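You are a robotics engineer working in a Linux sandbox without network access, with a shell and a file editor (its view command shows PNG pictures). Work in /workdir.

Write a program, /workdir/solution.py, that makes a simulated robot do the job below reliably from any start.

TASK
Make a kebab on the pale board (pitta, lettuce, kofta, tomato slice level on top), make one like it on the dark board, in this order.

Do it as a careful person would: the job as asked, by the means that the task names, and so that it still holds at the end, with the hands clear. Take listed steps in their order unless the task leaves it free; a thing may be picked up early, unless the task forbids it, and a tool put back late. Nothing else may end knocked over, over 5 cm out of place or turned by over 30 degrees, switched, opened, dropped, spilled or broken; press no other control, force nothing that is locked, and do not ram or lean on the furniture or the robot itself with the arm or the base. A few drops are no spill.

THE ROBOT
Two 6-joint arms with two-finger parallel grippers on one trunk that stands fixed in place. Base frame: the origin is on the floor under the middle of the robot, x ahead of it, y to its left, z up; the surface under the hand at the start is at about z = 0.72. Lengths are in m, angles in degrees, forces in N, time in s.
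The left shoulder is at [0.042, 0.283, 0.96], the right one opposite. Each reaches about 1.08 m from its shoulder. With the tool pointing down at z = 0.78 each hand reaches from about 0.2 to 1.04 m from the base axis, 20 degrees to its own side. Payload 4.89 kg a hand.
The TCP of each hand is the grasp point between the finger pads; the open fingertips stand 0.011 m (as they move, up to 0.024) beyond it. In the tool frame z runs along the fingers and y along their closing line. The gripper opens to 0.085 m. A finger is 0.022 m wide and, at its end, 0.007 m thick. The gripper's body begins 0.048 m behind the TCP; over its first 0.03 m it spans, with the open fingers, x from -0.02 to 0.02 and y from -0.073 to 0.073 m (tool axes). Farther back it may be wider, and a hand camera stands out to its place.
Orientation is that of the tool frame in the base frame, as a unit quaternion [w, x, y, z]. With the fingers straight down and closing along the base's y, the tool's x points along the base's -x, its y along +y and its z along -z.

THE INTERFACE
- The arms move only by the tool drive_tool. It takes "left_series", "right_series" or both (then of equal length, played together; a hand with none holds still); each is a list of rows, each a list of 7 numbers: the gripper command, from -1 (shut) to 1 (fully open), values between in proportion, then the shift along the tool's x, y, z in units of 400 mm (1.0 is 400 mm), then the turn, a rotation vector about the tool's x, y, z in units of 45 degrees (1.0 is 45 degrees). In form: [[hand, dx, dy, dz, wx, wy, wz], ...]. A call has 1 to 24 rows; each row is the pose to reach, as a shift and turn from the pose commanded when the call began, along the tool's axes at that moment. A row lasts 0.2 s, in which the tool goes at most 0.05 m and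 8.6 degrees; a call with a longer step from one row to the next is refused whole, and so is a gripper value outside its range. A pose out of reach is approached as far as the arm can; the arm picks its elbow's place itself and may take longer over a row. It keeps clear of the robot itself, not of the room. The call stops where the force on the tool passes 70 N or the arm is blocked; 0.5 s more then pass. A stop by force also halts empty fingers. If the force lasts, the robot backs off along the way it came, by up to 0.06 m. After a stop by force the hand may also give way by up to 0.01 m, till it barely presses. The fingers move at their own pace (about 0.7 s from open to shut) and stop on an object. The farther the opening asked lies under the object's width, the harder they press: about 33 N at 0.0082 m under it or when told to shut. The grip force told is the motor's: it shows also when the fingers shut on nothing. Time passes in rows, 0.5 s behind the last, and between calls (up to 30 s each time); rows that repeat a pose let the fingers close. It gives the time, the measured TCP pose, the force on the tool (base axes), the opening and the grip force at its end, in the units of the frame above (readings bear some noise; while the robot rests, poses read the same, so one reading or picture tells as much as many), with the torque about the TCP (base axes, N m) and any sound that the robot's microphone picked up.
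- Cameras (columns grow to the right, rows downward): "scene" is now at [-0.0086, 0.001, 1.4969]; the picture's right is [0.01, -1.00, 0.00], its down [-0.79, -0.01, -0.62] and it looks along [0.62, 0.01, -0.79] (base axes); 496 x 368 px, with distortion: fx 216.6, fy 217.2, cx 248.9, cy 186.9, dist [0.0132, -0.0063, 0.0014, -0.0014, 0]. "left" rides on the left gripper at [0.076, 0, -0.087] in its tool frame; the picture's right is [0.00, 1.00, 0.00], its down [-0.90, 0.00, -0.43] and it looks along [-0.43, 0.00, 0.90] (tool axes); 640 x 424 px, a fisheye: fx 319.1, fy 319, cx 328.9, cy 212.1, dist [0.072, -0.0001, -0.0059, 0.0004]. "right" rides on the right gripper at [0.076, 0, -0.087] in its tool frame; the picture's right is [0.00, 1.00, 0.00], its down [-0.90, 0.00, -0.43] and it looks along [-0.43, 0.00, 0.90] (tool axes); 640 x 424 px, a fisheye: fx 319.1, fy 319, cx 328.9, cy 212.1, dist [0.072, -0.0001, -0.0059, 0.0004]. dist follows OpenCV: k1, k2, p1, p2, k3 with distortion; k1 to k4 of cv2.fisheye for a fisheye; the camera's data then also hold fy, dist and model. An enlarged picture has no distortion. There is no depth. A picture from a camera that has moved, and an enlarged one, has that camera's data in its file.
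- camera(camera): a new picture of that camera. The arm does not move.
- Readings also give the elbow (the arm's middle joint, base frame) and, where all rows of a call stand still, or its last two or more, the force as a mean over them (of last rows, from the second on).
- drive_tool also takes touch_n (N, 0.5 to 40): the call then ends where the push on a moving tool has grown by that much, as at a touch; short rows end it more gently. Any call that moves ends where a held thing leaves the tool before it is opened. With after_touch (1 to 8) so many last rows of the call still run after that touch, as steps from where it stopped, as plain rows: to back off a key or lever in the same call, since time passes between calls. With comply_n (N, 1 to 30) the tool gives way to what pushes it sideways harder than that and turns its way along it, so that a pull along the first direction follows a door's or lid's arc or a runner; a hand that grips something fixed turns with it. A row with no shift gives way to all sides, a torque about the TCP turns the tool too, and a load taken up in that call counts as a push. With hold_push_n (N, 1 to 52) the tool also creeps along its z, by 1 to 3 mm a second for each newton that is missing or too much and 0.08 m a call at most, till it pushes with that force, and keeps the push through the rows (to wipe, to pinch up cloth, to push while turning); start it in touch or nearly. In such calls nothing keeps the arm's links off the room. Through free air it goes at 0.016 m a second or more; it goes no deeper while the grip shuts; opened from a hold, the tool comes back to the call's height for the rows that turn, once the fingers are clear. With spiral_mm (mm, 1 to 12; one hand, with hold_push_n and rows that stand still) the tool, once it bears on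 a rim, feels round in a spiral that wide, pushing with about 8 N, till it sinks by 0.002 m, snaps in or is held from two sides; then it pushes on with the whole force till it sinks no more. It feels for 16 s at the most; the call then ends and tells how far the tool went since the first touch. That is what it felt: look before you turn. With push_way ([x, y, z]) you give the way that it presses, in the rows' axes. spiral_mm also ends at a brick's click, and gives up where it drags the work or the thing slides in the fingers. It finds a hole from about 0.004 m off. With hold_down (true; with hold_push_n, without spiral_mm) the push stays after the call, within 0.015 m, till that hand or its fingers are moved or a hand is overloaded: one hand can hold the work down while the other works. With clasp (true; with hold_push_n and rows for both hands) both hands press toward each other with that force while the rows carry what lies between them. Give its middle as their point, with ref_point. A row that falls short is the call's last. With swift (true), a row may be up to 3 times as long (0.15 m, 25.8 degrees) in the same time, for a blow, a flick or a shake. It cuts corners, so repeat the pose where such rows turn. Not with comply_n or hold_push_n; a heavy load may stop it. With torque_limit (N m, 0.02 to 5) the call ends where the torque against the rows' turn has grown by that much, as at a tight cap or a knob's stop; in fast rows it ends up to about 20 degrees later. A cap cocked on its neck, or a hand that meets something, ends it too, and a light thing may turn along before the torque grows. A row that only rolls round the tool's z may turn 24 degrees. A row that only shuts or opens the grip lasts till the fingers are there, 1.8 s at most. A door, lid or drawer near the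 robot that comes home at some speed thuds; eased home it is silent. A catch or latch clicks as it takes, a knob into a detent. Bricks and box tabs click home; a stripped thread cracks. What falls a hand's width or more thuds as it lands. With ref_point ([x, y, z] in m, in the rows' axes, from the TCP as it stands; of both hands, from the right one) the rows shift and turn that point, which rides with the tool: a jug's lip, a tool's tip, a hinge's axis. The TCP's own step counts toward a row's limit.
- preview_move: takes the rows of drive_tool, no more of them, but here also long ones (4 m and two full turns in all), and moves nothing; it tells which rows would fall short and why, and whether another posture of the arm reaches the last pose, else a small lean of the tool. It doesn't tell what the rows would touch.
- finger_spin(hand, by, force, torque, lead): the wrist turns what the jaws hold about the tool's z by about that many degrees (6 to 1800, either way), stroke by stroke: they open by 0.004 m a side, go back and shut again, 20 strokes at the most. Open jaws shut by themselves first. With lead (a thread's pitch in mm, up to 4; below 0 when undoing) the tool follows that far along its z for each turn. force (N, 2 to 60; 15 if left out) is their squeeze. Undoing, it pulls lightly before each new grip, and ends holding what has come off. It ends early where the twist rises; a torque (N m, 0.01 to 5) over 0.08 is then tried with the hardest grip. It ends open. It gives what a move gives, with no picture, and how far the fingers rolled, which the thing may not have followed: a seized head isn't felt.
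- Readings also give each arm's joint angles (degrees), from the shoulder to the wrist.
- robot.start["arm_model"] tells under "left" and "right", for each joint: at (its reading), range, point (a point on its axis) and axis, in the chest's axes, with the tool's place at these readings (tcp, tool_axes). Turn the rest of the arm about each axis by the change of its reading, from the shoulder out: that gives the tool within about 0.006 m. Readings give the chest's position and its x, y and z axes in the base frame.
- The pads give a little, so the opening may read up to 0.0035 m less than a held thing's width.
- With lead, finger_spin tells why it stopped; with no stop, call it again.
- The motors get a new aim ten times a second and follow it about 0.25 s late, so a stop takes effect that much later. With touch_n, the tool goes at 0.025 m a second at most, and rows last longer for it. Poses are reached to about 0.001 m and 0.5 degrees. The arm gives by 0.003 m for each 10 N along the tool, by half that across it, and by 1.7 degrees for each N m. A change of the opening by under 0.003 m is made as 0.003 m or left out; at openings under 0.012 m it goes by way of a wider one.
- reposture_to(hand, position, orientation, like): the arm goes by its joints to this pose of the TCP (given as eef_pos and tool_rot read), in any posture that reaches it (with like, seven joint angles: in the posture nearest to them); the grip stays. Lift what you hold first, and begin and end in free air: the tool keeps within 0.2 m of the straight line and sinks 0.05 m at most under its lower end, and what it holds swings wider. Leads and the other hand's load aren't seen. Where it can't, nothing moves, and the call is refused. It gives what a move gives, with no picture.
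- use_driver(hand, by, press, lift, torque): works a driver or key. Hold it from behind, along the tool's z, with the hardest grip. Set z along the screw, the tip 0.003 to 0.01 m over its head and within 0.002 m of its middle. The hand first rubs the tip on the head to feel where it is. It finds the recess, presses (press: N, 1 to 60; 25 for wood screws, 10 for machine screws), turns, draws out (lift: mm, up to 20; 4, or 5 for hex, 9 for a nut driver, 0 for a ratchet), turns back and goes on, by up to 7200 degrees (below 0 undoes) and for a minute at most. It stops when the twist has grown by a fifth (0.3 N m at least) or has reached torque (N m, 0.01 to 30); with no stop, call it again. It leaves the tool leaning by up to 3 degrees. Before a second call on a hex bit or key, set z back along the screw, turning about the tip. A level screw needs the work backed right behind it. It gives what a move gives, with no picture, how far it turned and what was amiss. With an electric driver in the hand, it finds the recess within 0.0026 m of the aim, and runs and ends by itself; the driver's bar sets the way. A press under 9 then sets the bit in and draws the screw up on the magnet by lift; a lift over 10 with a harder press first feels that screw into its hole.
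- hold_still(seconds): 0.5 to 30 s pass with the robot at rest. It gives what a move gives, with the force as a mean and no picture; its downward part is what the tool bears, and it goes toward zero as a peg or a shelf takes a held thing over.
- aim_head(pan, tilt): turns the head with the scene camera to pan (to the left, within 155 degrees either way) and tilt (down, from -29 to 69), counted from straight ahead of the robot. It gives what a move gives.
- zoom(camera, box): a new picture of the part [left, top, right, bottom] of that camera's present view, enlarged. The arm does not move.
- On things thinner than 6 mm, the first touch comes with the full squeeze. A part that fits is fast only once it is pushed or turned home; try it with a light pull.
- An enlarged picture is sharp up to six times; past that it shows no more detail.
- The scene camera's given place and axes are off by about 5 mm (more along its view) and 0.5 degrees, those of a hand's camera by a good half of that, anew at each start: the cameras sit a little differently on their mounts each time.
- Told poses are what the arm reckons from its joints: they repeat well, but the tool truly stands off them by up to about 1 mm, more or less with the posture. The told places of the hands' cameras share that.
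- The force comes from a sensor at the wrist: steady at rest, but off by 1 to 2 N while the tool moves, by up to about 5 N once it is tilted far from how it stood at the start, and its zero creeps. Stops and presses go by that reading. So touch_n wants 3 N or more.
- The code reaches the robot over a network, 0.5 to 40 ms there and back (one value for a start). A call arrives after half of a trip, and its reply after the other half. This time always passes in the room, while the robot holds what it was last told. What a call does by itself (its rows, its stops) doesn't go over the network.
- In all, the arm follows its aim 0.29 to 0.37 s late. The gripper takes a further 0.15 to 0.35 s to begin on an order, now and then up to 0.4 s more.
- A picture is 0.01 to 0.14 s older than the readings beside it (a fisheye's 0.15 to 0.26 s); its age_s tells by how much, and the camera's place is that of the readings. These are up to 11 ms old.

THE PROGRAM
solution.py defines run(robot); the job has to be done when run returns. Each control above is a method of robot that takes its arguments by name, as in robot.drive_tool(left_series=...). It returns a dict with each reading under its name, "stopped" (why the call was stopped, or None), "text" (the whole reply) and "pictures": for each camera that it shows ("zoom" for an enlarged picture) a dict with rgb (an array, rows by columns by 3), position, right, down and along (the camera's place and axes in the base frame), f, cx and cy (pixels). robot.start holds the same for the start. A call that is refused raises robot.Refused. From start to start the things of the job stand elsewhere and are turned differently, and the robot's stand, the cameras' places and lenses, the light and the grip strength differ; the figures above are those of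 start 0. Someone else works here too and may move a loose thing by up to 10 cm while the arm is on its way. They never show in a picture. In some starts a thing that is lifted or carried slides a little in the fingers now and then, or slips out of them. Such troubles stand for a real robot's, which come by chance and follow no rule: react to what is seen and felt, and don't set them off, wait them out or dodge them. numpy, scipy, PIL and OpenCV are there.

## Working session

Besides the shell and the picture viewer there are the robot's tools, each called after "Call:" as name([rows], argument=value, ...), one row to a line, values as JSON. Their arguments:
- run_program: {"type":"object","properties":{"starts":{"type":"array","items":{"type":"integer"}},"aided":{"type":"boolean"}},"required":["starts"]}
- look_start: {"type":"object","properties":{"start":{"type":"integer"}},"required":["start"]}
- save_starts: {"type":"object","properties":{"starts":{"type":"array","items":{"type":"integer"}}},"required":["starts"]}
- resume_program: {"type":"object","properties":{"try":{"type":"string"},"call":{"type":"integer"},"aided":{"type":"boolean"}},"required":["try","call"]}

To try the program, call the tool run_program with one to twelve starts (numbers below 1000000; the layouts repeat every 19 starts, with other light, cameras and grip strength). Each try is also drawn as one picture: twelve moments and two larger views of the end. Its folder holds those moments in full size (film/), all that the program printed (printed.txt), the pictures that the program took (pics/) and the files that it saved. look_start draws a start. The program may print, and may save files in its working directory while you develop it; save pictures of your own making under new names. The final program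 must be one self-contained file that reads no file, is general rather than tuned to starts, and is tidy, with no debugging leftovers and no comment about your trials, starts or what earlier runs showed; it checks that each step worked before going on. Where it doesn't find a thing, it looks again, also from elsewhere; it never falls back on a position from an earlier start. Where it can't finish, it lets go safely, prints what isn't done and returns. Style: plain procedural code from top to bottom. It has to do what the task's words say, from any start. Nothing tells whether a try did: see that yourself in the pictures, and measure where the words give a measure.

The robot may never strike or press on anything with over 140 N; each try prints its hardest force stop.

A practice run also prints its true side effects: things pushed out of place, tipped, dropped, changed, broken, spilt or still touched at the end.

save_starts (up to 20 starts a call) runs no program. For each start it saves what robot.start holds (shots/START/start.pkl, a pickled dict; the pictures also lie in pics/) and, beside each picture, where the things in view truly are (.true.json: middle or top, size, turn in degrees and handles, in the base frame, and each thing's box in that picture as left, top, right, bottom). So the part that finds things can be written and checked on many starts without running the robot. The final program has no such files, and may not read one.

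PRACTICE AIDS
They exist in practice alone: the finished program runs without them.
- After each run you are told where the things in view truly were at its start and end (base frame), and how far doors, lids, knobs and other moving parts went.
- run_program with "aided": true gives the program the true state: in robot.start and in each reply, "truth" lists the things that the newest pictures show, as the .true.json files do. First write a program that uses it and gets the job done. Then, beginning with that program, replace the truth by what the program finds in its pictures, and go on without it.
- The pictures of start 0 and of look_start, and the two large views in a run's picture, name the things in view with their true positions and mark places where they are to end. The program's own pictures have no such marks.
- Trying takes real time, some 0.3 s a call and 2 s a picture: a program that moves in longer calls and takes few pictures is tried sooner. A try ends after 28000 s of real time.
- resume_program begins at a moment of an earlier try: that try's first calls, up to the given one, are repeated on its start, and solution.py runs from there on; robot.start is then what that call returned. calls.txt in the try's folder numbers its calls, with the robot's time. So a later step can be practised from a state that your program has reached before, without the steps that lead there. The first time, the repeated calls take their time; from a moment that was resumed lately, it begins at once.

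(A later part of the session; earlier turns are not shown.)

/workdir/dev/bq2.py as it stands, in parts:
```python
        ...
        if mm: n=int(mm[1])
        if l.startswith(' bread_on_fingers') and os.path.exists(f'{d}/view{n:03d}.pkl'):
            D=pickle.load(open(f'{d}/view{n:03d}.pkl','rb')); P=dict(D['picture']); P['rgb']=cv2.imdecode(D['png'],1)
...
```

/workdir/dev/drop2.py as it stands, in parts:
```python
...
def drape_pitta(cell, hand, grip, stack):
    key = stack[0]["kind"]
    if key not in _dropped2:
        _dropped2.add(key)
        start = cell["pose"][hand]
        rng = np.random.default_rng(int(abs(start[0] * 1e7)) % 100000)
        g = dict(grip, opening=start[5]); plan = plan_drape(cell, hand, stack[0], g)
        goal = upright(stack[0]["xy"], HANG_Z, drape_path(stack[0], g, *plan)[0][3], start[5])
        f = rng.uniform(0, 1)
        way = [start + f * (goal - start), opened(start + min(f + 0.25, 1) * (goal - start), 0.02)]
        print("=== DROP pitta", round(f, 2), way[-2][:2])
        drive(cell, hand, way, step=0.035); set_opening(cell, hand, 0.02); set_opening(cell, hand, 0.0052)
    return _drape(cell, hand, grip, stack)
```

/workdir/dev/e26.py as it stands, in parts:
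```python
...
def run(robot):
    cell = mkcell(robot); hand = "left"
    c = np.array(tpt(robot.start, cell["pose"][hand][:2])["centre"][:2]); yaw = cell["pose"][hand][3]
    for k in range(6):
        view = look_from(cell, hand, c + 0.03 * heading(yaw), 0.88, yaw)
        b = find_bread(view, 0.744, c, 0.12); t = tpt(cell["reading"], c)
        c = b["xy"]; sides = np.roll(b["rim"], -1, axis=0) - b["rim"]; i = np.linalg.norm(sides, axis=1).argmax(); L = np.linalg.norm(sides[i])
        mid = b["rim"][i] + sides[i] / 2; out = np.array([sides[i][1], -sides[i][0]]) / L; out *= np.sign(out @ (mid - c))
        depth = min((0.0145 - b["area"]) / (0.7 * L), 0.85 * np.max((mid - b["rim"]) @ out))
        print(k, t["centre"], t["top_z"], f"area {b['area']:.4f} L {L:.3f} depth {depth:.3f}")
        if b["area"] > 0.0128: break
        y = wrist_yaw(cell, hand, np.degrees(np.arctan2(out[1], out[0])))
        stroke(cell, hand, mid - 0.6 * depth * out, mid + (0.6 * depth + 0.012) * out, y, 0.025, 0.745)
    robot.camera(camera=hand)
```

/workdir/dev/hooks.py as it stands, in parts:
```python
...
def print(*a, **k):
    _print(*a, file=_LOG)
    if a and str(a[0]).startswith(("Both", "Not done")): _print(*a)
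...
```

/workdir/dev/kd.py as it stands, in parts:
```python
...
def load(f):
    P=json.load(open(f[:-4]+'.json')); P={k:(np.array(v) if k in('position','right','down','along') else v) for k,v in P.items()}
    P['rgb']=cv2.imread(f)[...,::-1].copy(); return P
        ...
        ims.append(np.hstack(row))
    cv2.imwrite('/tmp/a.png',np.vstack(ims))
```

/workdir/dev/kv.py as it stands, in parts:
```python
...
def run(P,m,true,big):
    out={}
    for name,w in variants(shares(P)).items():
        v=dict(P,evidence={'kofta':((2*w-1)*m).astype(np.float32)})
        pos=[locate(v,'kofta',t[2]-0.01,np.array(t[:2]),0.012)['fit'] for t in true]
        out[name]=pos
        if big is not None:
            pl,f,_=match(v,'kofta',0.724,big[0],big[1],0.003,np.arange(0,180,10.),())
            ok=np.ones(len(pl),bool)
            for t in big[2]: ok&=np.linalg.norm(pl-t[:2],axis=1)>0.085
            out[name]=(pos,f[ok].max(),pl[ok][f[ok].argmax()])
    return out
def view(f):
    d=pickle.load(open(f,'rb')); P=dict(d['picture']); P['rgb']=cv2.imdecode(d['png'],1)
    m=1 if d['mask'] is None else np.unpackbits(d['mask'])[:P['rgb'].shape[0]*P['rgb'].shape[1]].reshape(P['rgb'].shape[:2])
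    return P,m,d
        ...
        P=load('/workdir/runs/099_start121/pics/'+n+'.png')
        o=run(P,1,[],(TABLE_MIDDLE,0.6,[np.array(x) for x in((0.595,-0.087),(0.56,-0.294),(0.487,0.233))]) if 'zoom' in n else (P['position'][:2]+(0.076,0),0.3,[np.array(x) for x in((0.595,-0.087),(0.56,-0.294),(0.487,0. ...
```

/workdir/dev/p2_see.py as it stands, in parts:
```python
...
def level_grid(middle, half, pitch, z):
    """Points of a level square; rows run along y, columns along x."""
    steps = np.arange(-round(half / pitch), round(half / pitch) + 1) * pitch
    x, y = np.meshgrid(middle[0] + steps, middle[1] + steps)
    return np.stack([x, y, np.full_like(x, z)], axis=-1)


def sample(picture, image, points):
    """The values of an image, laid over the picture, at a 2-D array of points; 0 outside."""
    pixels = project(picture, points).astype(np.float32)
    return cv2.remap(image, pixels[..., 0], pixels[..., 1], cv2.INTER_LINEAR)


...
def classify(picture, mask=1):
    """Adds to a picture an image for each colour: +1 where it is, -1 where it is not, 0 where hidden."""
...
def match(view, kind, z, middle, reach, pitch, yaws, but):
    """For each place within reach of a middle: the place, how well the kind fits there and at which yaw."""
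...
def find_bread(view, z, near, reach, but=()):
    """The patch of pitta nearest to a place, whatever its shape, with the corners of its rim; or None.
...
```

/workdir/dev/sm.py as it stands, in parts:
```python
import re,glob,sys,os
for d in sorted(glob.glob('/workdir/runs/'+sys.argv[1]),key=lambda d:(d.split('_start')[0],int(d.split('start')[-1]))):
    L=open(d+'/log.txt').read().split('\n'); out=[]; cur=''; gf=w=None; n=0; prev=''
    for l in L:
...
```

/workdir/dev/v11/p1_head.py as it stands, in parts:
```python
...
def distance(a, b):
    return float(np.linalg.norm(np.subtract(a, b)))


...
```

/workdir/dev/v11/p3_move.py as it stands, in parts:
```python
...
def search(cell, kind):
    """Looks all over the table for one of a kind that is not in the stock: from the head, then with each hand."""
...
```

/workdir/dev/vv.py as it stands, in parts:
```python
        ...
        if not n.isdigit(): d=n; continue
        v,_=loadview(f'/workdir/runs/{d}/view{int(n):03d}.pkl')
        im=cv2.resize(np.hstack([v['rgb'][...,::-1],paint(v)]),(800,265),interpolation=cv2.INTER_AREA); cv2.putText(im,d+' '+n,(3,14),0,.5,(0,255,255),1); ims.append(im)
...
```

Call:
run_program(starts=[114,115,116,117,119,120], aided=true)

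```text
start 114: the program ran to its end; ended at 525 s after 300 calls; force stops 0; side effects: none; picture: runs/101_start114/film.png
truly, at the start (base frame, m): warm pitta middle [0.524, 0.403, 0.751]; warm pitta middle [0.839, 0.341, 0.751]; cos lettuce leaf middle [0.555, -0.323, 0.732], turned -89.0 degrees; cos lettuce leaf middle [0.653, -0.321, 0.732], turned -89.0 degrees; lamb kofta middle [0.401, -0.33, 0.734]; lamb kofta middle [0.473, -0.331, 0.733]; tomato slice middle [0.738, -0.039, 0.729]; tomato slice middle [0.709, -0.109, 0.729]; pale board middle [0.622, 0.167, 0.729], turned -87.0 degrees; dark board middle [0.485, -0.055, 0.729], turned 168.0 degrees; white fillings tray middle [0.531, -0.325, 0.726], turned -89.0 degrees; slatted trivet middle [0.524, 0.403, 0.734], turned -83.0 degrees; white tomato dish middle [0.724, -0.074, 0.724], turned -112.0 degrees; slatted trivet middle [0.839, 0.341, 0.734], turned -71.0 degrees
truly, at the end (base frame, m): warm pitta middle [0.629, 0.219, 0.743]; warm pitta middle [0.839, 0.341, 0.751]; cos lettuce leaf middle [0.555, -0.323, 0.732], turned -89.0 degrees; cos lettuce leaf middle [0.653, -0.321, 0.732], turned -89.0 degrees; lamb kofta middle [0.401, -0.33, 0.734]; lamb kofta middle [0.473, -0.331, 0.733]; tomato slice middle [0.738, -0.039, 0.729]; tomato slice middle [0.709, -0.109, 0.729]; pale board middle [0.622, 0.167, 0.729], turned -87.0 degrees; dark board middle [0.485, -0.055, 0.729], turned 168.0 degrees; slatted trivet middle [0.524, 0.403, 0.734], turned -83.0 degrees; white fillings tray middle [0.531, -0.325, 0.726], turned -89.0 degrees
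Not done: pale board.

start 115: the program ran to its end; ended at 591 s after 351 calls; force stops 0; side effects: none; picture: runs/101_start115/film.png
truly, at the start (base frame, m): warm pitta middle [0.484, 0.404, 0.751]; warm pitta middle [0.777, 0.371, 0.751]; cos lettuce leaf middle [0.535, -0.346, 0.732], turned -105.0 degrees; cos lettuce leaf middle [0.631, -0.371, 0.732], turned -105.0 degrees; lamb kofta middle [0.386, -0.31, 0.734]; lamb kofta middle [0.455, -0.33, 0.733]; tomato slice middle [0.723, 0.197, 0.729]; tomato slice middle [0.736, 0.122, 0.729]; pale board middle [0.435, 0.21, 0.729], turned -25.0 degrees; dark board middle [0.461, -0.011, 0.729], turned 178.0 degrees; white fillings tray middle [0.513, -0.341, 0.726], turned -105.0 degrees; slatted trivet middle [0.484, 0.403, 0.734], turned -55.0 degrees; white tomato dish middle [0.729, 0.159, 0.724], turned -80.0 degrees; slatted trivet middle [0.777, 0.372, 0.734], turned -80.0 degrees
truly, at the end (base frame, m): warm pitta middle [0.343, 0.318, 0.729]; warm pitta middle [0.777, 0.371, 0.751]; cos lettuce leaf middle [0.535, -0.346, 0.732], turned -105.0 degrees; cos lettuce leaf middle [0.631, -0.371, 0.732], turned -105.0 degrees; lamb kofta middle [0.386, -0.31, 0.734]; lamb kofta middle [0.455, -0.33, 0.733]; tomato slice middle [0.723, 0.197, 0.729]; tomato slice middle [0.736, 0.122, 0.729]; pale board middle [0.363, 0.203, 0.729], turned -24.0 degrees; dark board middle [0.461, -0.011, 0.729], turned 178.0 degrees; slatted trivet middle [0.498, 0.421, 0.734], turned -74.0 degrees; white fillings tray middle [0.513, -0.341, 0.726], turned -105.0 degrees
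Not done: pale board.

start 116: the program ran to its end; ended at 631 s after 391 calls; force stops 0; side effects: none; picture: runs/101_start116/film.png
truly, at the start (base frame, m): warm pitta middle [0.536, 0.471, 0.751]; warm pitta middle [0.807, 0.341, 0.751]; cos lettuce leaf middle [0.621, -0.28, 0.732], turned -89.0 degrees; cos lettuce leaf middle [0.72, -0.278, 0.732], turned -89.0 degrees; lamb kofta middle [0.468, -0.286, 0.734]; lamb kofta middle [0.539, -0.287, 0.733]; tomato slice middle [0.878, 0.063, 0.729]; tomato slice middle [0.841, -0.003, 0.729]; pale board middle [0.487, 0.238, 0.729], turned 93.0 degrees; dark board middle [0.678, -0.035, 0.729], turned -88.0 degrees; white fillings tray middle [0.598, -0.282, 0.726], turned -89.0 degrees; slatted trivet middle [0.808, 0.341, 0.734], turned -123.0 degrees; slatted trivet middle [0.536, 0.47, 0.734], turned -70.0 degrees; white tomato dish middle [0.859, 0.03, 0.724], turned -120.0 degrees
truly, at the end (base frame, m): warm pitta middle [0.554, 0.179, 0.739]; warm pitta middle [0.807, 0.341, 0.751]; cos lettuce leaf middle [0.621, -0.28, 0.732], turned -89.0 degrees; cos lettuce leaf middle [0.72, -0.278, 0.732], turned -89.0 degrees; lamb kofta middle [0.468, -0.286, 0.734]; lamb kofta middle [0.539, -0.287, 0.733]; tomato slice middle [0.878, 0.063, 0.729]; tomato slice middle [0.841, -0.003, 0.729]; pale board middle [0.487, 0.237, 0.729], turned 92.0 degrees; dark board middle [0.678, -0.035, 0.729], turned -88.0 degrees; slatted trivet middle [0.536, 0.47, 0.734], turned -70.0 degrees; white fillings tray middle [0.598, -0.282, 0.726], turned -89.0 degrees
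Not done: pale board.

start 117: the program ran to its end; ended at 222 s after 151 calls; force stops 0; side effects: none; picture: runs/101_start117/film.png
truly, at the start (base frame, m): warm pitta middle [0.55, 0.214, 0.745]; warm pitta middle [0.746, 0.192, 0.751]; cos lettuce leaf middle [0.63, -0.489, 0.732], turned -78.0 degrees; cos lettuce leaf middle [0.727, -0.468, 0.732], turned -78.0 degrees; lamb kofta middle [0.481, -0.524, 0.734]; lamb kofta middle [0.551, -0.511, 0.733]; tomato slice middle [0.771, -0.183, 0.729]; tomato slice middle [0.746, -0.255, 0.729]; pale board middle [0.498, 0.034, 0.729], turned -98.0 degrees; dark board middle [0.536, -0.249, 0.729], turned 5.0 degrees; white fillings tray middle [0.608, -0.495, 0.726], turned -78.0 degrees; slatted trivet middle [0.585, 0.25, 0.734], turned -90.0 degrees; white tomato dish middle [0.759, -0.219, 0.724], turned -109.0 degrees; slatted trivet middle [0.746, 0.193, 0.734], turned -120.0 degrees
truly, at the end (base frame, m): warm pitta middle [0.551, 0.215, 0.744]; warm pitta middle [0.521, 0.094, 0.746]; cos lettuce leaf middle [0.63, -0.489, 0.732], turned -78.0 degrees; cos lettuce leaf middle [0.727, -0.468, 0.732], turned -78.0 degrees; lamb kofta middle [0.481, -0.524, 0.734]; lamb kofta middle [0.551, -0.511, 0.733]; tomato slice middle [0.771, -0.183, 0.729]; tomato slice middle [0.746, -0.255, 0.729]; pale board middle [0.503, 0.035, 0.729], turned -98.0 degrees; dark board middle [0.536, -0.249, 0.729], turned 5.0 degrees; white fillings tray middle [0.608, -0.495, 0.726], turned -78.0 degrees; slatted trivet middle [0.585, 0.25, 0.734], turned -90.0 degrees
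Not done: pale board.

start 119: the program ran to its end; ended at 221 s after 138 calls; force stops 0; side effects: none; picture: runs/101_start119/film.png
truly, at the start (base frame, m): warm pitta middle [0.676, 0.364, 0.751]; warm pitta middle [0.861, 0.327, 0.751]; cos lettuce leaf middle [0.702, -0.382, 0.732], turned -89.0 degrees; cos lettuce leaf middle [0.801, -0.381, 0.732], turned -89.0 degrees; lamb kofta middle [0.549, -0.386, 0.734]; lamb kofta middle [0.62, -0.388, 0.733]; tomato slice middle [0.913, 0.127, 0.729]; tomato slice middle [0.872, 0.062, 0.729]; pale board middle [0.635, 0.163, 0.729], turned 2.0 degrees; dark board middle [0.605, -0.088, 0.729], turned -40.0 degrees; white fillings tray middle [0.679, -0.384, 0.726], turned -89.0 degrees; slatted trivet middle [0.676, 0.364, 0.734], turned -97.0 degrees
truly, at the end (base frame, m): warm pitta middle [0.711, 0.308, 0.742]; warm pitta middle [0.637, 0.166, 0.741]; cos lettuce leaf middle [0.702, -0.382, 0.732], turned -89.0 degrees; cos lettuce leaf middle [0.801, -0.381, 0.732], turned -89.0 degrees; lamb kofta middle [0.549, -0.386, 0.734]; lamb kofta middle [0.62, -0.388, 0.733]; tomato slice middle [0.913, 0.127, 0.729]; tomato slice middle [0.872, 0.062, 0.729]; pale board middle [0.635, 0.163, 0.729], turned 2.0 degrees; dark board middle [0.605, -0.088, 0.729], turned -40.0 degrees; slatted trivet middle [0.676, 0.364, 0.734], turned -97.0 degrees; white fillings tray middle [0.679, -0.384, 0.726], turned -89.0 degrees
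Not done: dark board.

start 120: the program ran to its end; ended at 679 s after 395 calls; force stops 0; side effects: none; picture: runs/101_start120/film.png
truly, at the start (base frame, m): warm pitta middle [0.507, 0.411, 0.751]; warm pitta middle [0.786, 0.324, 0.751]; cos lettuce leaf middle [0.648, -0.342, 0.732], turned -102.0 degrees; cos lettuce leaf middle [0.745, -0.363, 0.732], turned -102.0 degrees; lamb kofta middle [0.498, -0.312, 0.734]; lamb kofta middle [0.567, -0.33, 0.733]; tomato slice middle [0.776, 0.097, 0.729]; tomato slice middle [0.768, 0.022, 0.729]; pale board middle [0.548, 0.179, 0.729], turned -107.0 degrees; dark board middle [0.589, -0.074, 0.729], turned -97.0 degrees; white fillings tray middle [0.625, -0.339, 0.726], turned -102.0 degrees; slatted trivet middle [0.507, 0.41, 0.734], turned -91.0 degrees; white tomato dish middle [0.772, 0.059, 0.724], turned -96.0 degrees; slatted trivet middle [0.786, 0.324, 0.734], turned -66.0 degrees
truly, at the end (base frame, m): warm pitta middle [0.557, 0.217, 0.745]; warm pitta middle [0.786, 0.324, 0.751]; cos lettuce leaf middle [0.648, -0.342, 0.732], turned -102.0 degrees; cos lettuce leaf middle [0.745, -0.363, 0.732], turned -102.0 degrees; lamb kofta middle [0.498, -0.312, 0.734]; lamb kofta middle [0.567, -0.33, 0.733]; tomato slice middle [0.776, 0.097, 0.729]; tomato slice middle [0.768, 0.022, 0.729]; pale board middle [0.548, 0.179, 0.729], turned -107.0 degrees; dark board middle [0.589, -0.074, 0.729], turned -97.0 degrees; slatted trivet middle [0.507, 0.41, 0.734], turned -91.0 degrees; white fillings tray middle [0.625, -0.339, 0.726], turned -102.0 degrees
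Not done: pale board.
```

```bash
cd /workdir/dev; python sm.py '101_*'; cat > iv.py <<'E'
# the views of "inspect" on a pitta in a batch: iv.py batch cols [max per run]
import glob,re,sys,cv2,numpy as np,pickle
cols=int(sys.argv[2]); mx=int(sys.argv[3]); W=1560//cols; ims=[]
for d in sorted(glob.glob('/workdir/runs/'+sys.argv[1])):
    n=None; ns=[]; on=False
    for l in open(d+'/log.txt'):
        m=re.match(r'\s+#(\d+) .*camera',l)
        if m: n=int(m[1])
        if l.startswith('=== DROP'): on=True
        if l.startswith(' inspect') and on: ns.append((n,l.split()[1]))
    for n,tag in ns[:mx]:
        try: D=pickle.load(open(f'{d}/view{n:03d}.pkl','rb'))
        except FileNotFoundError: continue
        im=cv2.imdecode(D['png'],1)[0:330,110:550,::-1]; im=cv2.resize(im,(W,W*330//440),interpolation=cv2.INTER_AREA); cv2.putText(im,f"{d.split('start')[1]} {n} {tag}",(3,14),0,.5,(0,255,255),1); ims.append(im)
    while len(ims)%cols: ims.append(ims[0]*0)
cv2.imwrite('/tmp/a.png',np.vstack([np.hstack(ims[i:i+cols]) for i in range(0,len(ims),cols)]))
E
python iv.py '101_*' 6 6
```

```text
101_start114 nogrip#17 5.9N <ta 0.97 [0.6174 0.177 ]> unsure#25 heap#29 nogrip#40 miss#40 heap#43 nogrip#54 miss#54 heap#55 nogrip#67 miss#67 heap#68 4.6N(gather) unsure#105 heap#108 nogrip#119 miss#119 heap#120 nogrip#131 miss#131 heap#132 7.9N(gather) unsure#170 heap#173 7.3N(gather) unsure#207 heap#210 6.3N(gather) unsure#247 heap#250 4.3N(gather) unsure#283 heap#286 nogrip#297 miss#297 heap#298 | Not done: pale board. t=525.5
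101_start115 nogrip#18 4.7N <ta 0.1 [0.4895 0.3688]> unsure#28 nogrip#49 miss#49 nogrip#61 miss#61 nogrip#73 miss#73 heap#74 4.4N(gather) unsure#111 heap#114 nogrip#125 miss#125 heap#126 7.9N(gather) unsure#159 heap#162 3.1N(gather) CLING#195 CLING#222 CLING#249 heap#279 3.7N(gather) unsure#312 heap#317 miss#320 heap#321 4.4N(gather) heap#335 nogrip#346 miss#346 gone#349 | Not done: pale board. t=590.8
101_start116 nogrip#17 22.7N <ta 0.4 [0.5264 0.3666]> unsure#25 heap#31 4.6N(gather) unsure#66 heap#69 6.2N(gather) unsure#102 heap#107 10.0N(gather) LOST#118 liftfail#118 heap#121 4.0N(gather) unsure#157 heap#160 9.0N(gather) unsure#193 heap#198 4.6N(gather) unsure#231 heap#234 8.1N(gather) CLING#267 CLING#294 CLING#321 gone#353 search gone#360 search gone#367 search gone#378 search gone#389 | Not done: pale board. t=630.5
101_start117 nogrip#17 9.0N <ta 0.23 [0.6806 0.1403]> unsure#25 heap#31 3.5N(gather) unsure#69 heap#72 LOST#78 nogrip#83 miss#83 gone#86 search gone#93 search gone#100 search gone#107 search gone#114 search gone#121 search gone#128 search gone#135 search gone#142 search gone#149 | Not done: pale board. t=222.0
101_start119 nogrip#17 8.1N <ta 0.11 [0.6695 0.3229]> unsure#25 heap#31 nogrip#42 miss#42 gone#45 search0 nogrip#80 8.5N | search0 | Not done: dark board. t=221.4
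101_start120 3.1N <ta 0.52 [0.5273 0.2797]> unsure#23 heap#27 9.7N(gather) unsure#60 heap#63 7.3N(gather) unsure#98 heap#101 11.2N(gather) unsure#134 heap#137 7.6N(gather) CLING#172 CLING#199 unsure#226 heap#231 28.0N(gather) LOST#242 liftfail#242 heap#243 nogrip#254 miss#254 heap#255 nogrip#266 miss#266 heap#267 14.9N(gather) unsure#304 heap#309 20.5N(gather) unsure#344 heap#347 3.0N(gather) LOST#354 liftfail#354 heap#355 11.0N(gather) unsure#388 heap#393 | Not done: pale board. t=678.7
```

View /tmp/a.png

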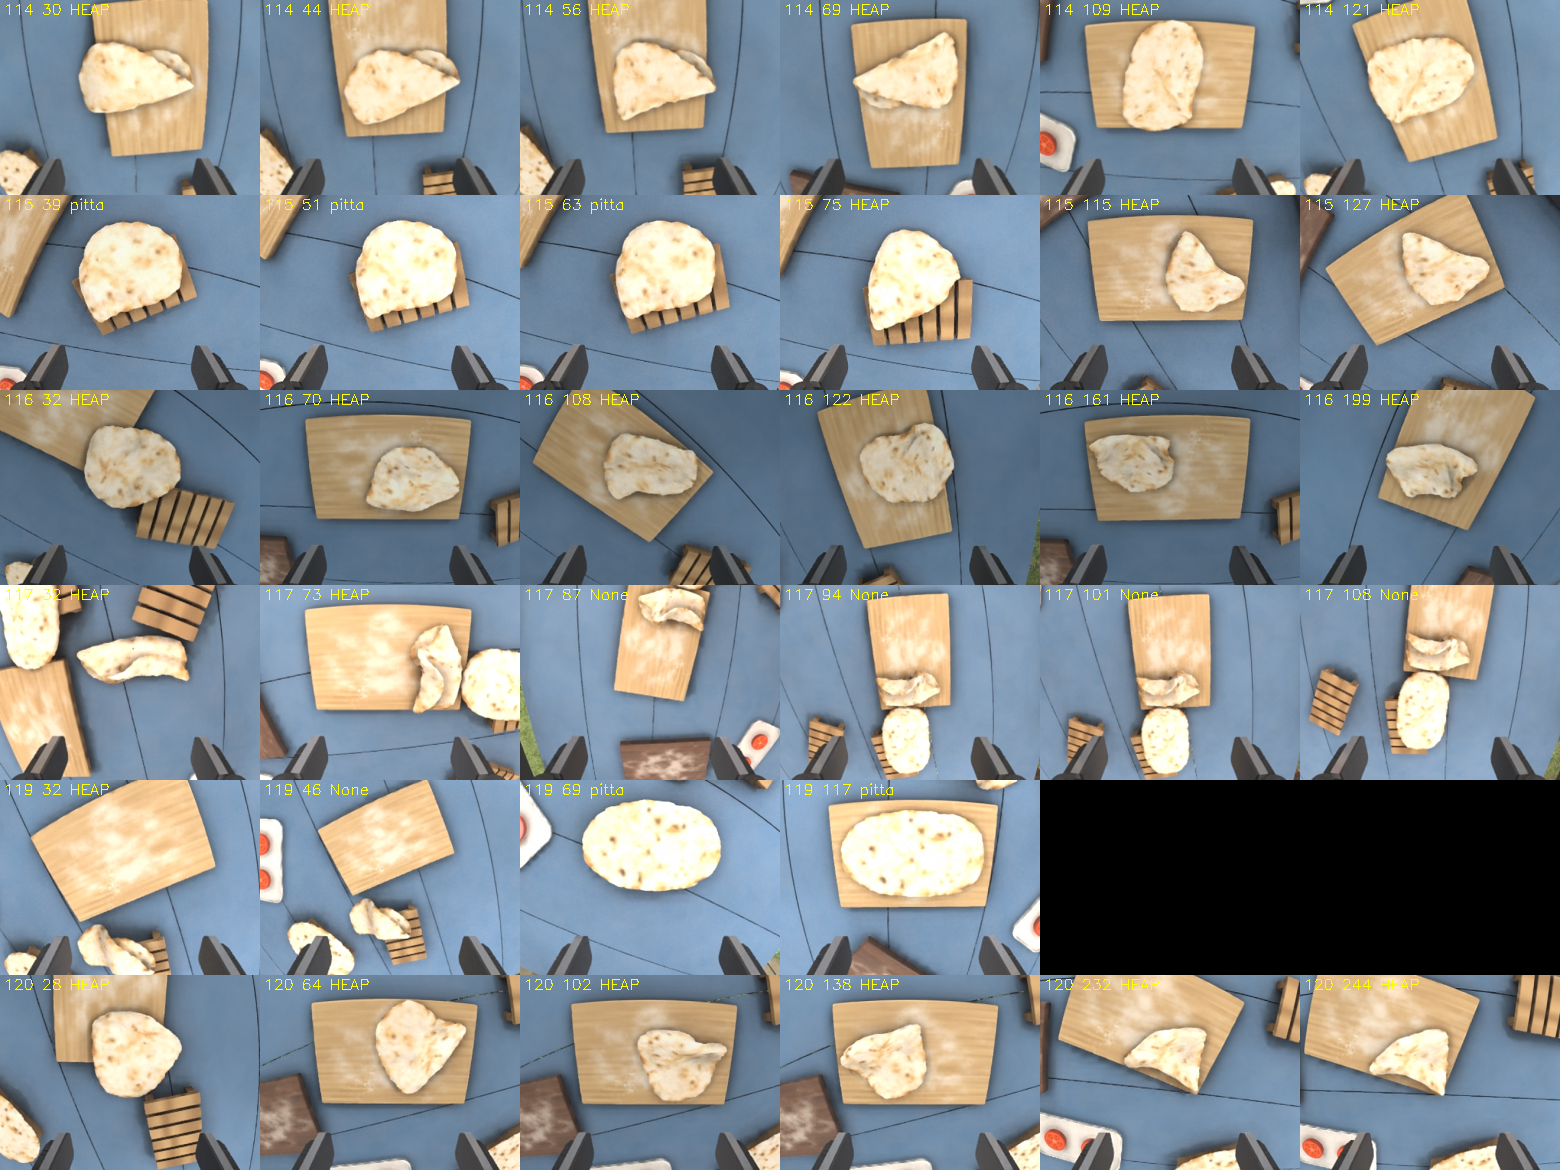

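```bash
cd /workdir/runs; python - <<'E'
import glob,re
for d in ('066_start66','035_start25','035_start32'):
    L=open(d+'/log.txt').read().split('\n')
    for i,l in enumerate(L):
        if l.startswith(' scoop_pitta: True'):
            T=[m for m in L[i:i+8] if re.search(r' gf 0\.',m)]
            if T: print(d); print('\n'.join(m[:230] for m in L[i-3:i+9]))
E
echo; grep -l "held thing left" */log.txt | while read f; do echo "$f $(grep -c 'held thing left' $f)"; done | tr '\n' ';'
```

```text
066_start66
  #118 t=178.5 l rows 1 p [0.6719, 0.2815, 0.7624] F [1.0, -1.3, 1.9] w 0.014 gf 0.0   
  #119 t=179.8 l rows 1 p [0.672, 0.281, 0.7631] F [1.3, -1.9, 3.7] w 0.0012 gf 18.3   
 squeeze: True
 scoop_pitta: True
  #120 t=182.7 l rows 13 p [0.706, 0.1742, 0.9436] F [0.0, 0.0, 0.0] w 0.0048 gf 0.2  STOP stopped in row 12 (left hand): the held thing left the tool; the commanded pose is now the measured one 
 lift_pitta: False
 choose_hand: left
  #121 t=184.4 l rows 2 p [0.735, 0.1797, 0.8992] F [-0.5, 0.1, 1.0] w 0.0849 gf 0.0   
  #122 t=None camera {'camera': 'left'}
 spot: pitta [0.7024 0.1947] yaw 105 z 0.7480 fit 0.64 | err [-0.6 -1.3] true z 0.751 yaw None
 inspect: pitta [0.7024 0.1947] yaw 105 z 0.7480 fit 0.64 | err [-0.6 -1.3] true z 0.751 yaw None
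 lies_right: False
035_start25
  #86 t=127.5 l rows 1 p [0.7483, 0.4064, 0.7651] F [0.5, -0.8, -1.2] w 0.0143 gf 0.1   
  #87 t=129.2 l rows 1 p [0.7483, 0.4063, 0.7648] F [0.3, -1.5, 0.3] w 0.0008 gf 19.5   
 squeeze: True
 scoop_pitta: True
  #88 t=131.7 l rows 13 p [0.786, 0.3194, 0.9119] F [0.1, -0.3, -0.4] w 0.0025 gf 0.1  STOP stopped in row 10 (left hand): the held thing left the tool; the commanded pose is now the measured one 
 lift_pitta: False
 choose_hand: left
  #89 t=133.9 l rows 4 p [0.817, 0.3234, 0.8989] F [-0.5, 0.3, -0.2] w 0.0848 gf 0.0   
  #90 t=None camera {'camera': 'left'}
 spot: pitta [0.7825 0.3283] yaw 116 z 0.7480 fit 0.66 | err [-1.5  1.3] true z 0.751 yaw None
 inspect: pitta [0.7825 0.3283] yaw 116 z 0.7480 fit 0.66 | err [-1.5  1.3] true z 0.751 yaw None
 lies_right: False
035_start32
  #13 t=22.8 l rows 1 p [0.7973, 0.41, 0.7647] F [2.1, 4.3, 2.0] w 0.0143 gf 0.1   
  #14 t=24.4 l rows 1 p [0.7972, 0.4099, 0.7651] F [2.1, 3.7, 3.3] w 0.0007 gf 30.8   
 squeeze: True
 scoop_pitta: True
  #15 t=27.1 l rows 13 p [0.7382, 0.3149, 0.9406] F [0.9, 0.1, -0.1] w 0.0028 gf 0.0  STOP stopped in row 12 (left hand): the held thing left the tool; the commanded pose is now the measured one 
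      TRUTH t=27.1 warm pitta [0.748, 0.332, 0.751] yaw None tilt None top 0.755 corners [[0.757, 0.416, 0.749], [0.682, 0.285, 0.75], [0.73, 0.246, 0.751], [0.81, 0.39, 0.75]]
 lift_pitta: False
 choose_hand: left
  #16 t=28.7 l rows 2 p [0.7608, 0.2952, 0.8997] F [0.1, 0.0, 0.0] w 0.0851 gf 0.1   
  #17 t=None camera {'camera': 'left'}
 spot: pitta [0.7448 0.3316] yaw 63 z 0.7480 fit 0.64 | err [-2.2 -0.4] true z 0.751 yaw None
 inspect: pitta [0.7448 0.3316] yaw 63 z 0.7480 fit 0.64 | err [-2.2 -0.4] true z 0.751 yaw None

020_start10/log.txt 1;020_start13/log.txt 3;020_start15/log.txt 3;020_start16/log.txt 5;020_start5/log.txt 2;020_start6/log.txt 2;020_start7/log.txt 3;020_start9/log.txt 1;035_start19/log.txt 1;035_start20/log.txt 3;035_start25/log.txt 2;035_start32/log.txt 1;035_start34/log.txt 4;035_start35/log.txt 4;035_start36/log.txt 1;041_start19/log.txt 1;042_start34/log.txt 1;053_start20/log.txt 1;053_start43/log.txt 1;063_start43/log.txt 1;064_start26/log.txt 2;064_start40/log.txt 5;065_start26/log.txt 2;065_start40/log.txt 1;065_start49/log.txt 1;066_start60/log.txt 2;066_start61/log.txt 1;066_start66/log.txt 1;066_start67/log.txt 2;067_start61/log.txt 1;067_start69/log.txt 1;067_start70/log.txt 1;067_start80/log.txt 1;088_start100/log.txt 1;088_start85/log.txt 1;088_start89/log.txt 1;100_start114/log.txt 1;100_start117/log.txt 2;100_start120/log.txt 1;100_start121/log.txt 3;100_start124/log.txt 3;101_start116/log.txt 1;101_start117/log.txt 1;101_start120/log.txt 2;
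```

```bash
cd /workdir/runs; python - <<'E'
import glob,re
tot=[0,0,0,0]
for f in sorted(glob.glob('*/log.txt')):
    if f[:3] in('101',): continue
    L=open(f).read().split('\n'); carries=0; slips=[]; pit=0; pl=[]
    for i,l in enumerate(L):
        if l.startswith(' pick_filling:') and 'None' not in l:
            kind=l.split()[1]; g0=[re.search(r'gf ([\d.]+)',m) for m in L[i-3:i]]; g0=[g for g in g0 if g]
            j=i+1; blk=[]
            while j<len(L) and not L[j].startswith((' slid',' inspect',' choose_hand')): blk.append(L[j]); j+=1
            if any(b.startswith('DROP') for b in blk): continue
            carries+=1
            G=[re.search(r'p \[(.*?)\].* gf ([\d.]+)',b) for b in blk]; G=[g for g in G if g]
            if G and float(G[0][2])<0.55: slips.append(f"{kind}@{g0[-1][1] if g0 else '?'}N z{G[0][1].split()[-1]}")
        if l.startswith(' scoop_pitta: True'): pit+=1
    tot[0]+=carries; tot[1]+=len(slips); tot[2]+=pit
    if slips: print(f[:-8],'carries',carries,'pittas',pit,slips)
print(tot)
E
```

```text
020_start16 carries 3 pittas 2 ['lettuce@5.6N z0.8062', 'lettuce@4.5N z0.8059']
020_start5 carries 4 pittas 2 ['lettuce@4.5N z0.8131', 'lettuce@4.9N z0.8057']
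020_start7 carries 3 pittas 2 ['lettuce@4.6N z0.8222']
035_start34 carries 5 pittas 2 ['lettuce@3.0N z0.8335', 'lettuce@2.7N z0.8365', 'lettuce@4.6N z0.8335']
035_start35 carries 6 pittas 2 ['lettuce@3.7N z0.833', 'lettuce@6.0N z0.8341', 'lettuce@5.6N z0.8335', 'lettuce@3.0N z0.8339']
053_start20 carries 3 pittas 2 ['lettuce@7.5N z0.8344']
064_start26 carries 5 pittas 2 ['lettuce@2.6N z0.8318']
064_start40 carries 6 pittas 2 ['lettuce@3.3N z0.8356', 'lettuce@2.3N z0.8359']
066_start67 carries 3 pittas 2 ['lettuce@23.4N z0.8117']
067_start61 carries 3 pittas 2 ['lettuce@26.9N z0.8333']
067_start80 carries 3 pittas 2 ['lettuce@3.5N z0.8365']
100_start120 carries 3 pittas 2 ['lettuce@19.8N z0.7899']
[214, 20, 259, 0]
```

```bash
cd /workdir/dev; cat > hv.py <<'E'
from kv import *
ims=[]; a=sys.argv[1:]
for n in a:
    if not n.isdigit(): d=n; continue
    P,m,D=view(f'/workdir/runs/{d}/view{int(n):03d}.pkl'); V=classify(P,m)
    ts=[t for t in D['truth'] if t['name']=='warm pitta']; t=min(ts,key=lambda t:distance(t['centre'][:2],P['position'][:2])); c=np.array(t['centre'][:2])
    g=level_grid(c,0.19,0.001,0.74); row=[sample(V,V['rgb'],g)[...,::-1].copy()]
    row.append(cv2.cvtColor(((sample(V,V['evidence']['pitta'],g)+1)*127).clip(0,255).astype(np.uint8),cv2.COLOR_GRAY2BGR))
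    b=find_bread(V,0.74,c,0.2)
    if b: cv2.polylines(row[0],[((b['rim']-g[0,0,:2])/0.001).astype(np.int32)],True,(0,0,255),1)
    cv2.putText(row[0],f"{d[9:]} {n} top {t['top_z']} "+(f"{b['area']:.4f}" if b else ''),(3,14),0,.5,(0,255,255),1)
    ims.append(np.hstack(row))
while len(ims)%2: ims.append(ims[0]*0)
cv2.imwrite('/tmp/a.png',np.vstack([np.hstack(ims[i:i+2]) for i in range(0,len(ims),2)]))
E
python hv.py 101_start119 32 46 101_start117 32 73 87 94;  grep -n "inspect: HEAP" ../runs/101*/log.txt | awk '{print $1,$NF}' | sed 's/.*start//; s/.log.txt:[0-9]*://' | tr '\n' ';'; grep -n -A14 "=== DROP" ../runs/101_start119/log.txt | cut -c1-200
```

```text
114 0.0085;114 0.0099;114 0.0082;114 0.0095;114 0.0113;114 0.0103;114 0.0100;114 0.0113;114 0.0104;114 0.0081;114 0.0117;114 0.0115;115 0.0095;115 0.0107;115 0.0085;115 0.0118;115 0.0049;115 0.0115;115 0.0051;115 0.0053;116 0.0099;116 0.0094;116 0.0078;116 0.0088;116 0.0079;116 0.0056;116 0.0073;117 0.0053;117 0.0071;119 0.0045;120 0.0096;120 0.0085;120 0.0084;120 0.0049;120 0.0046;120 0.0050;120 0.0100;120 0.0071;120 0.0058;120 0.0065;120 0.0063;120 0.0060;59:=== DROP pitta 0.11 [0.6695 0.3229]
60-  #21 t=39.0 l rows 5 p [0.6616, 0.2776, 1.0138] F [0.0, 0.3, -0.6] w 0.02 gf 0.1   
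61-      TRUTH t=39.0 warm pitta [0.711, 0.308, 0.743] yaw None tilt None top 0.768 corners [[0.66, 0.353, 0.761], [0.66, 0.307, 0.753], [0.747, 0.263, 0.722], [0.769, 0.323, 0.728]]
62-  #22 t=39.9 l rows 1 p [0.6616, 0.2777, 1.0138] F [-0.1, 0.2, -0.7] w 0.02 gf 0.0   
63-  #23 t=41.2 l rows 1 p [0.6616, 0.2777, 1.0138] F [-0.3, 0.4, -0.4] w 0.006 gf 0.1   
64- plan_drape: (np.float64(-40.0), 180)
65-  #25 t=43.5 l rows 8 p [0.6409, 0.1615, 1.0137] F [0.3, 0.0, -0.7] w 0.006 gf 0.0   
66-  #26 t=None camera {'camera': 'left'}
67- bread_on_fingers: False
68- choose_hand: left
69-  #27 t=46.7 l rows 12 p [0.6707, 0.1592, 0.899] F [0.2, 0.5, -0.6] w 0.0848 gf 0.0   
70-  #28 t=None camera {'camera': 'left'}
71- spot: None
72-  #29 t=48.3 l rows 3 p [0.6708, 0.159, 0.9991] F [0.4, 0.0, -0.7] w 0.0853 gf 0.0   
73-  #30 t=None camera {'camera': 'left'}
```

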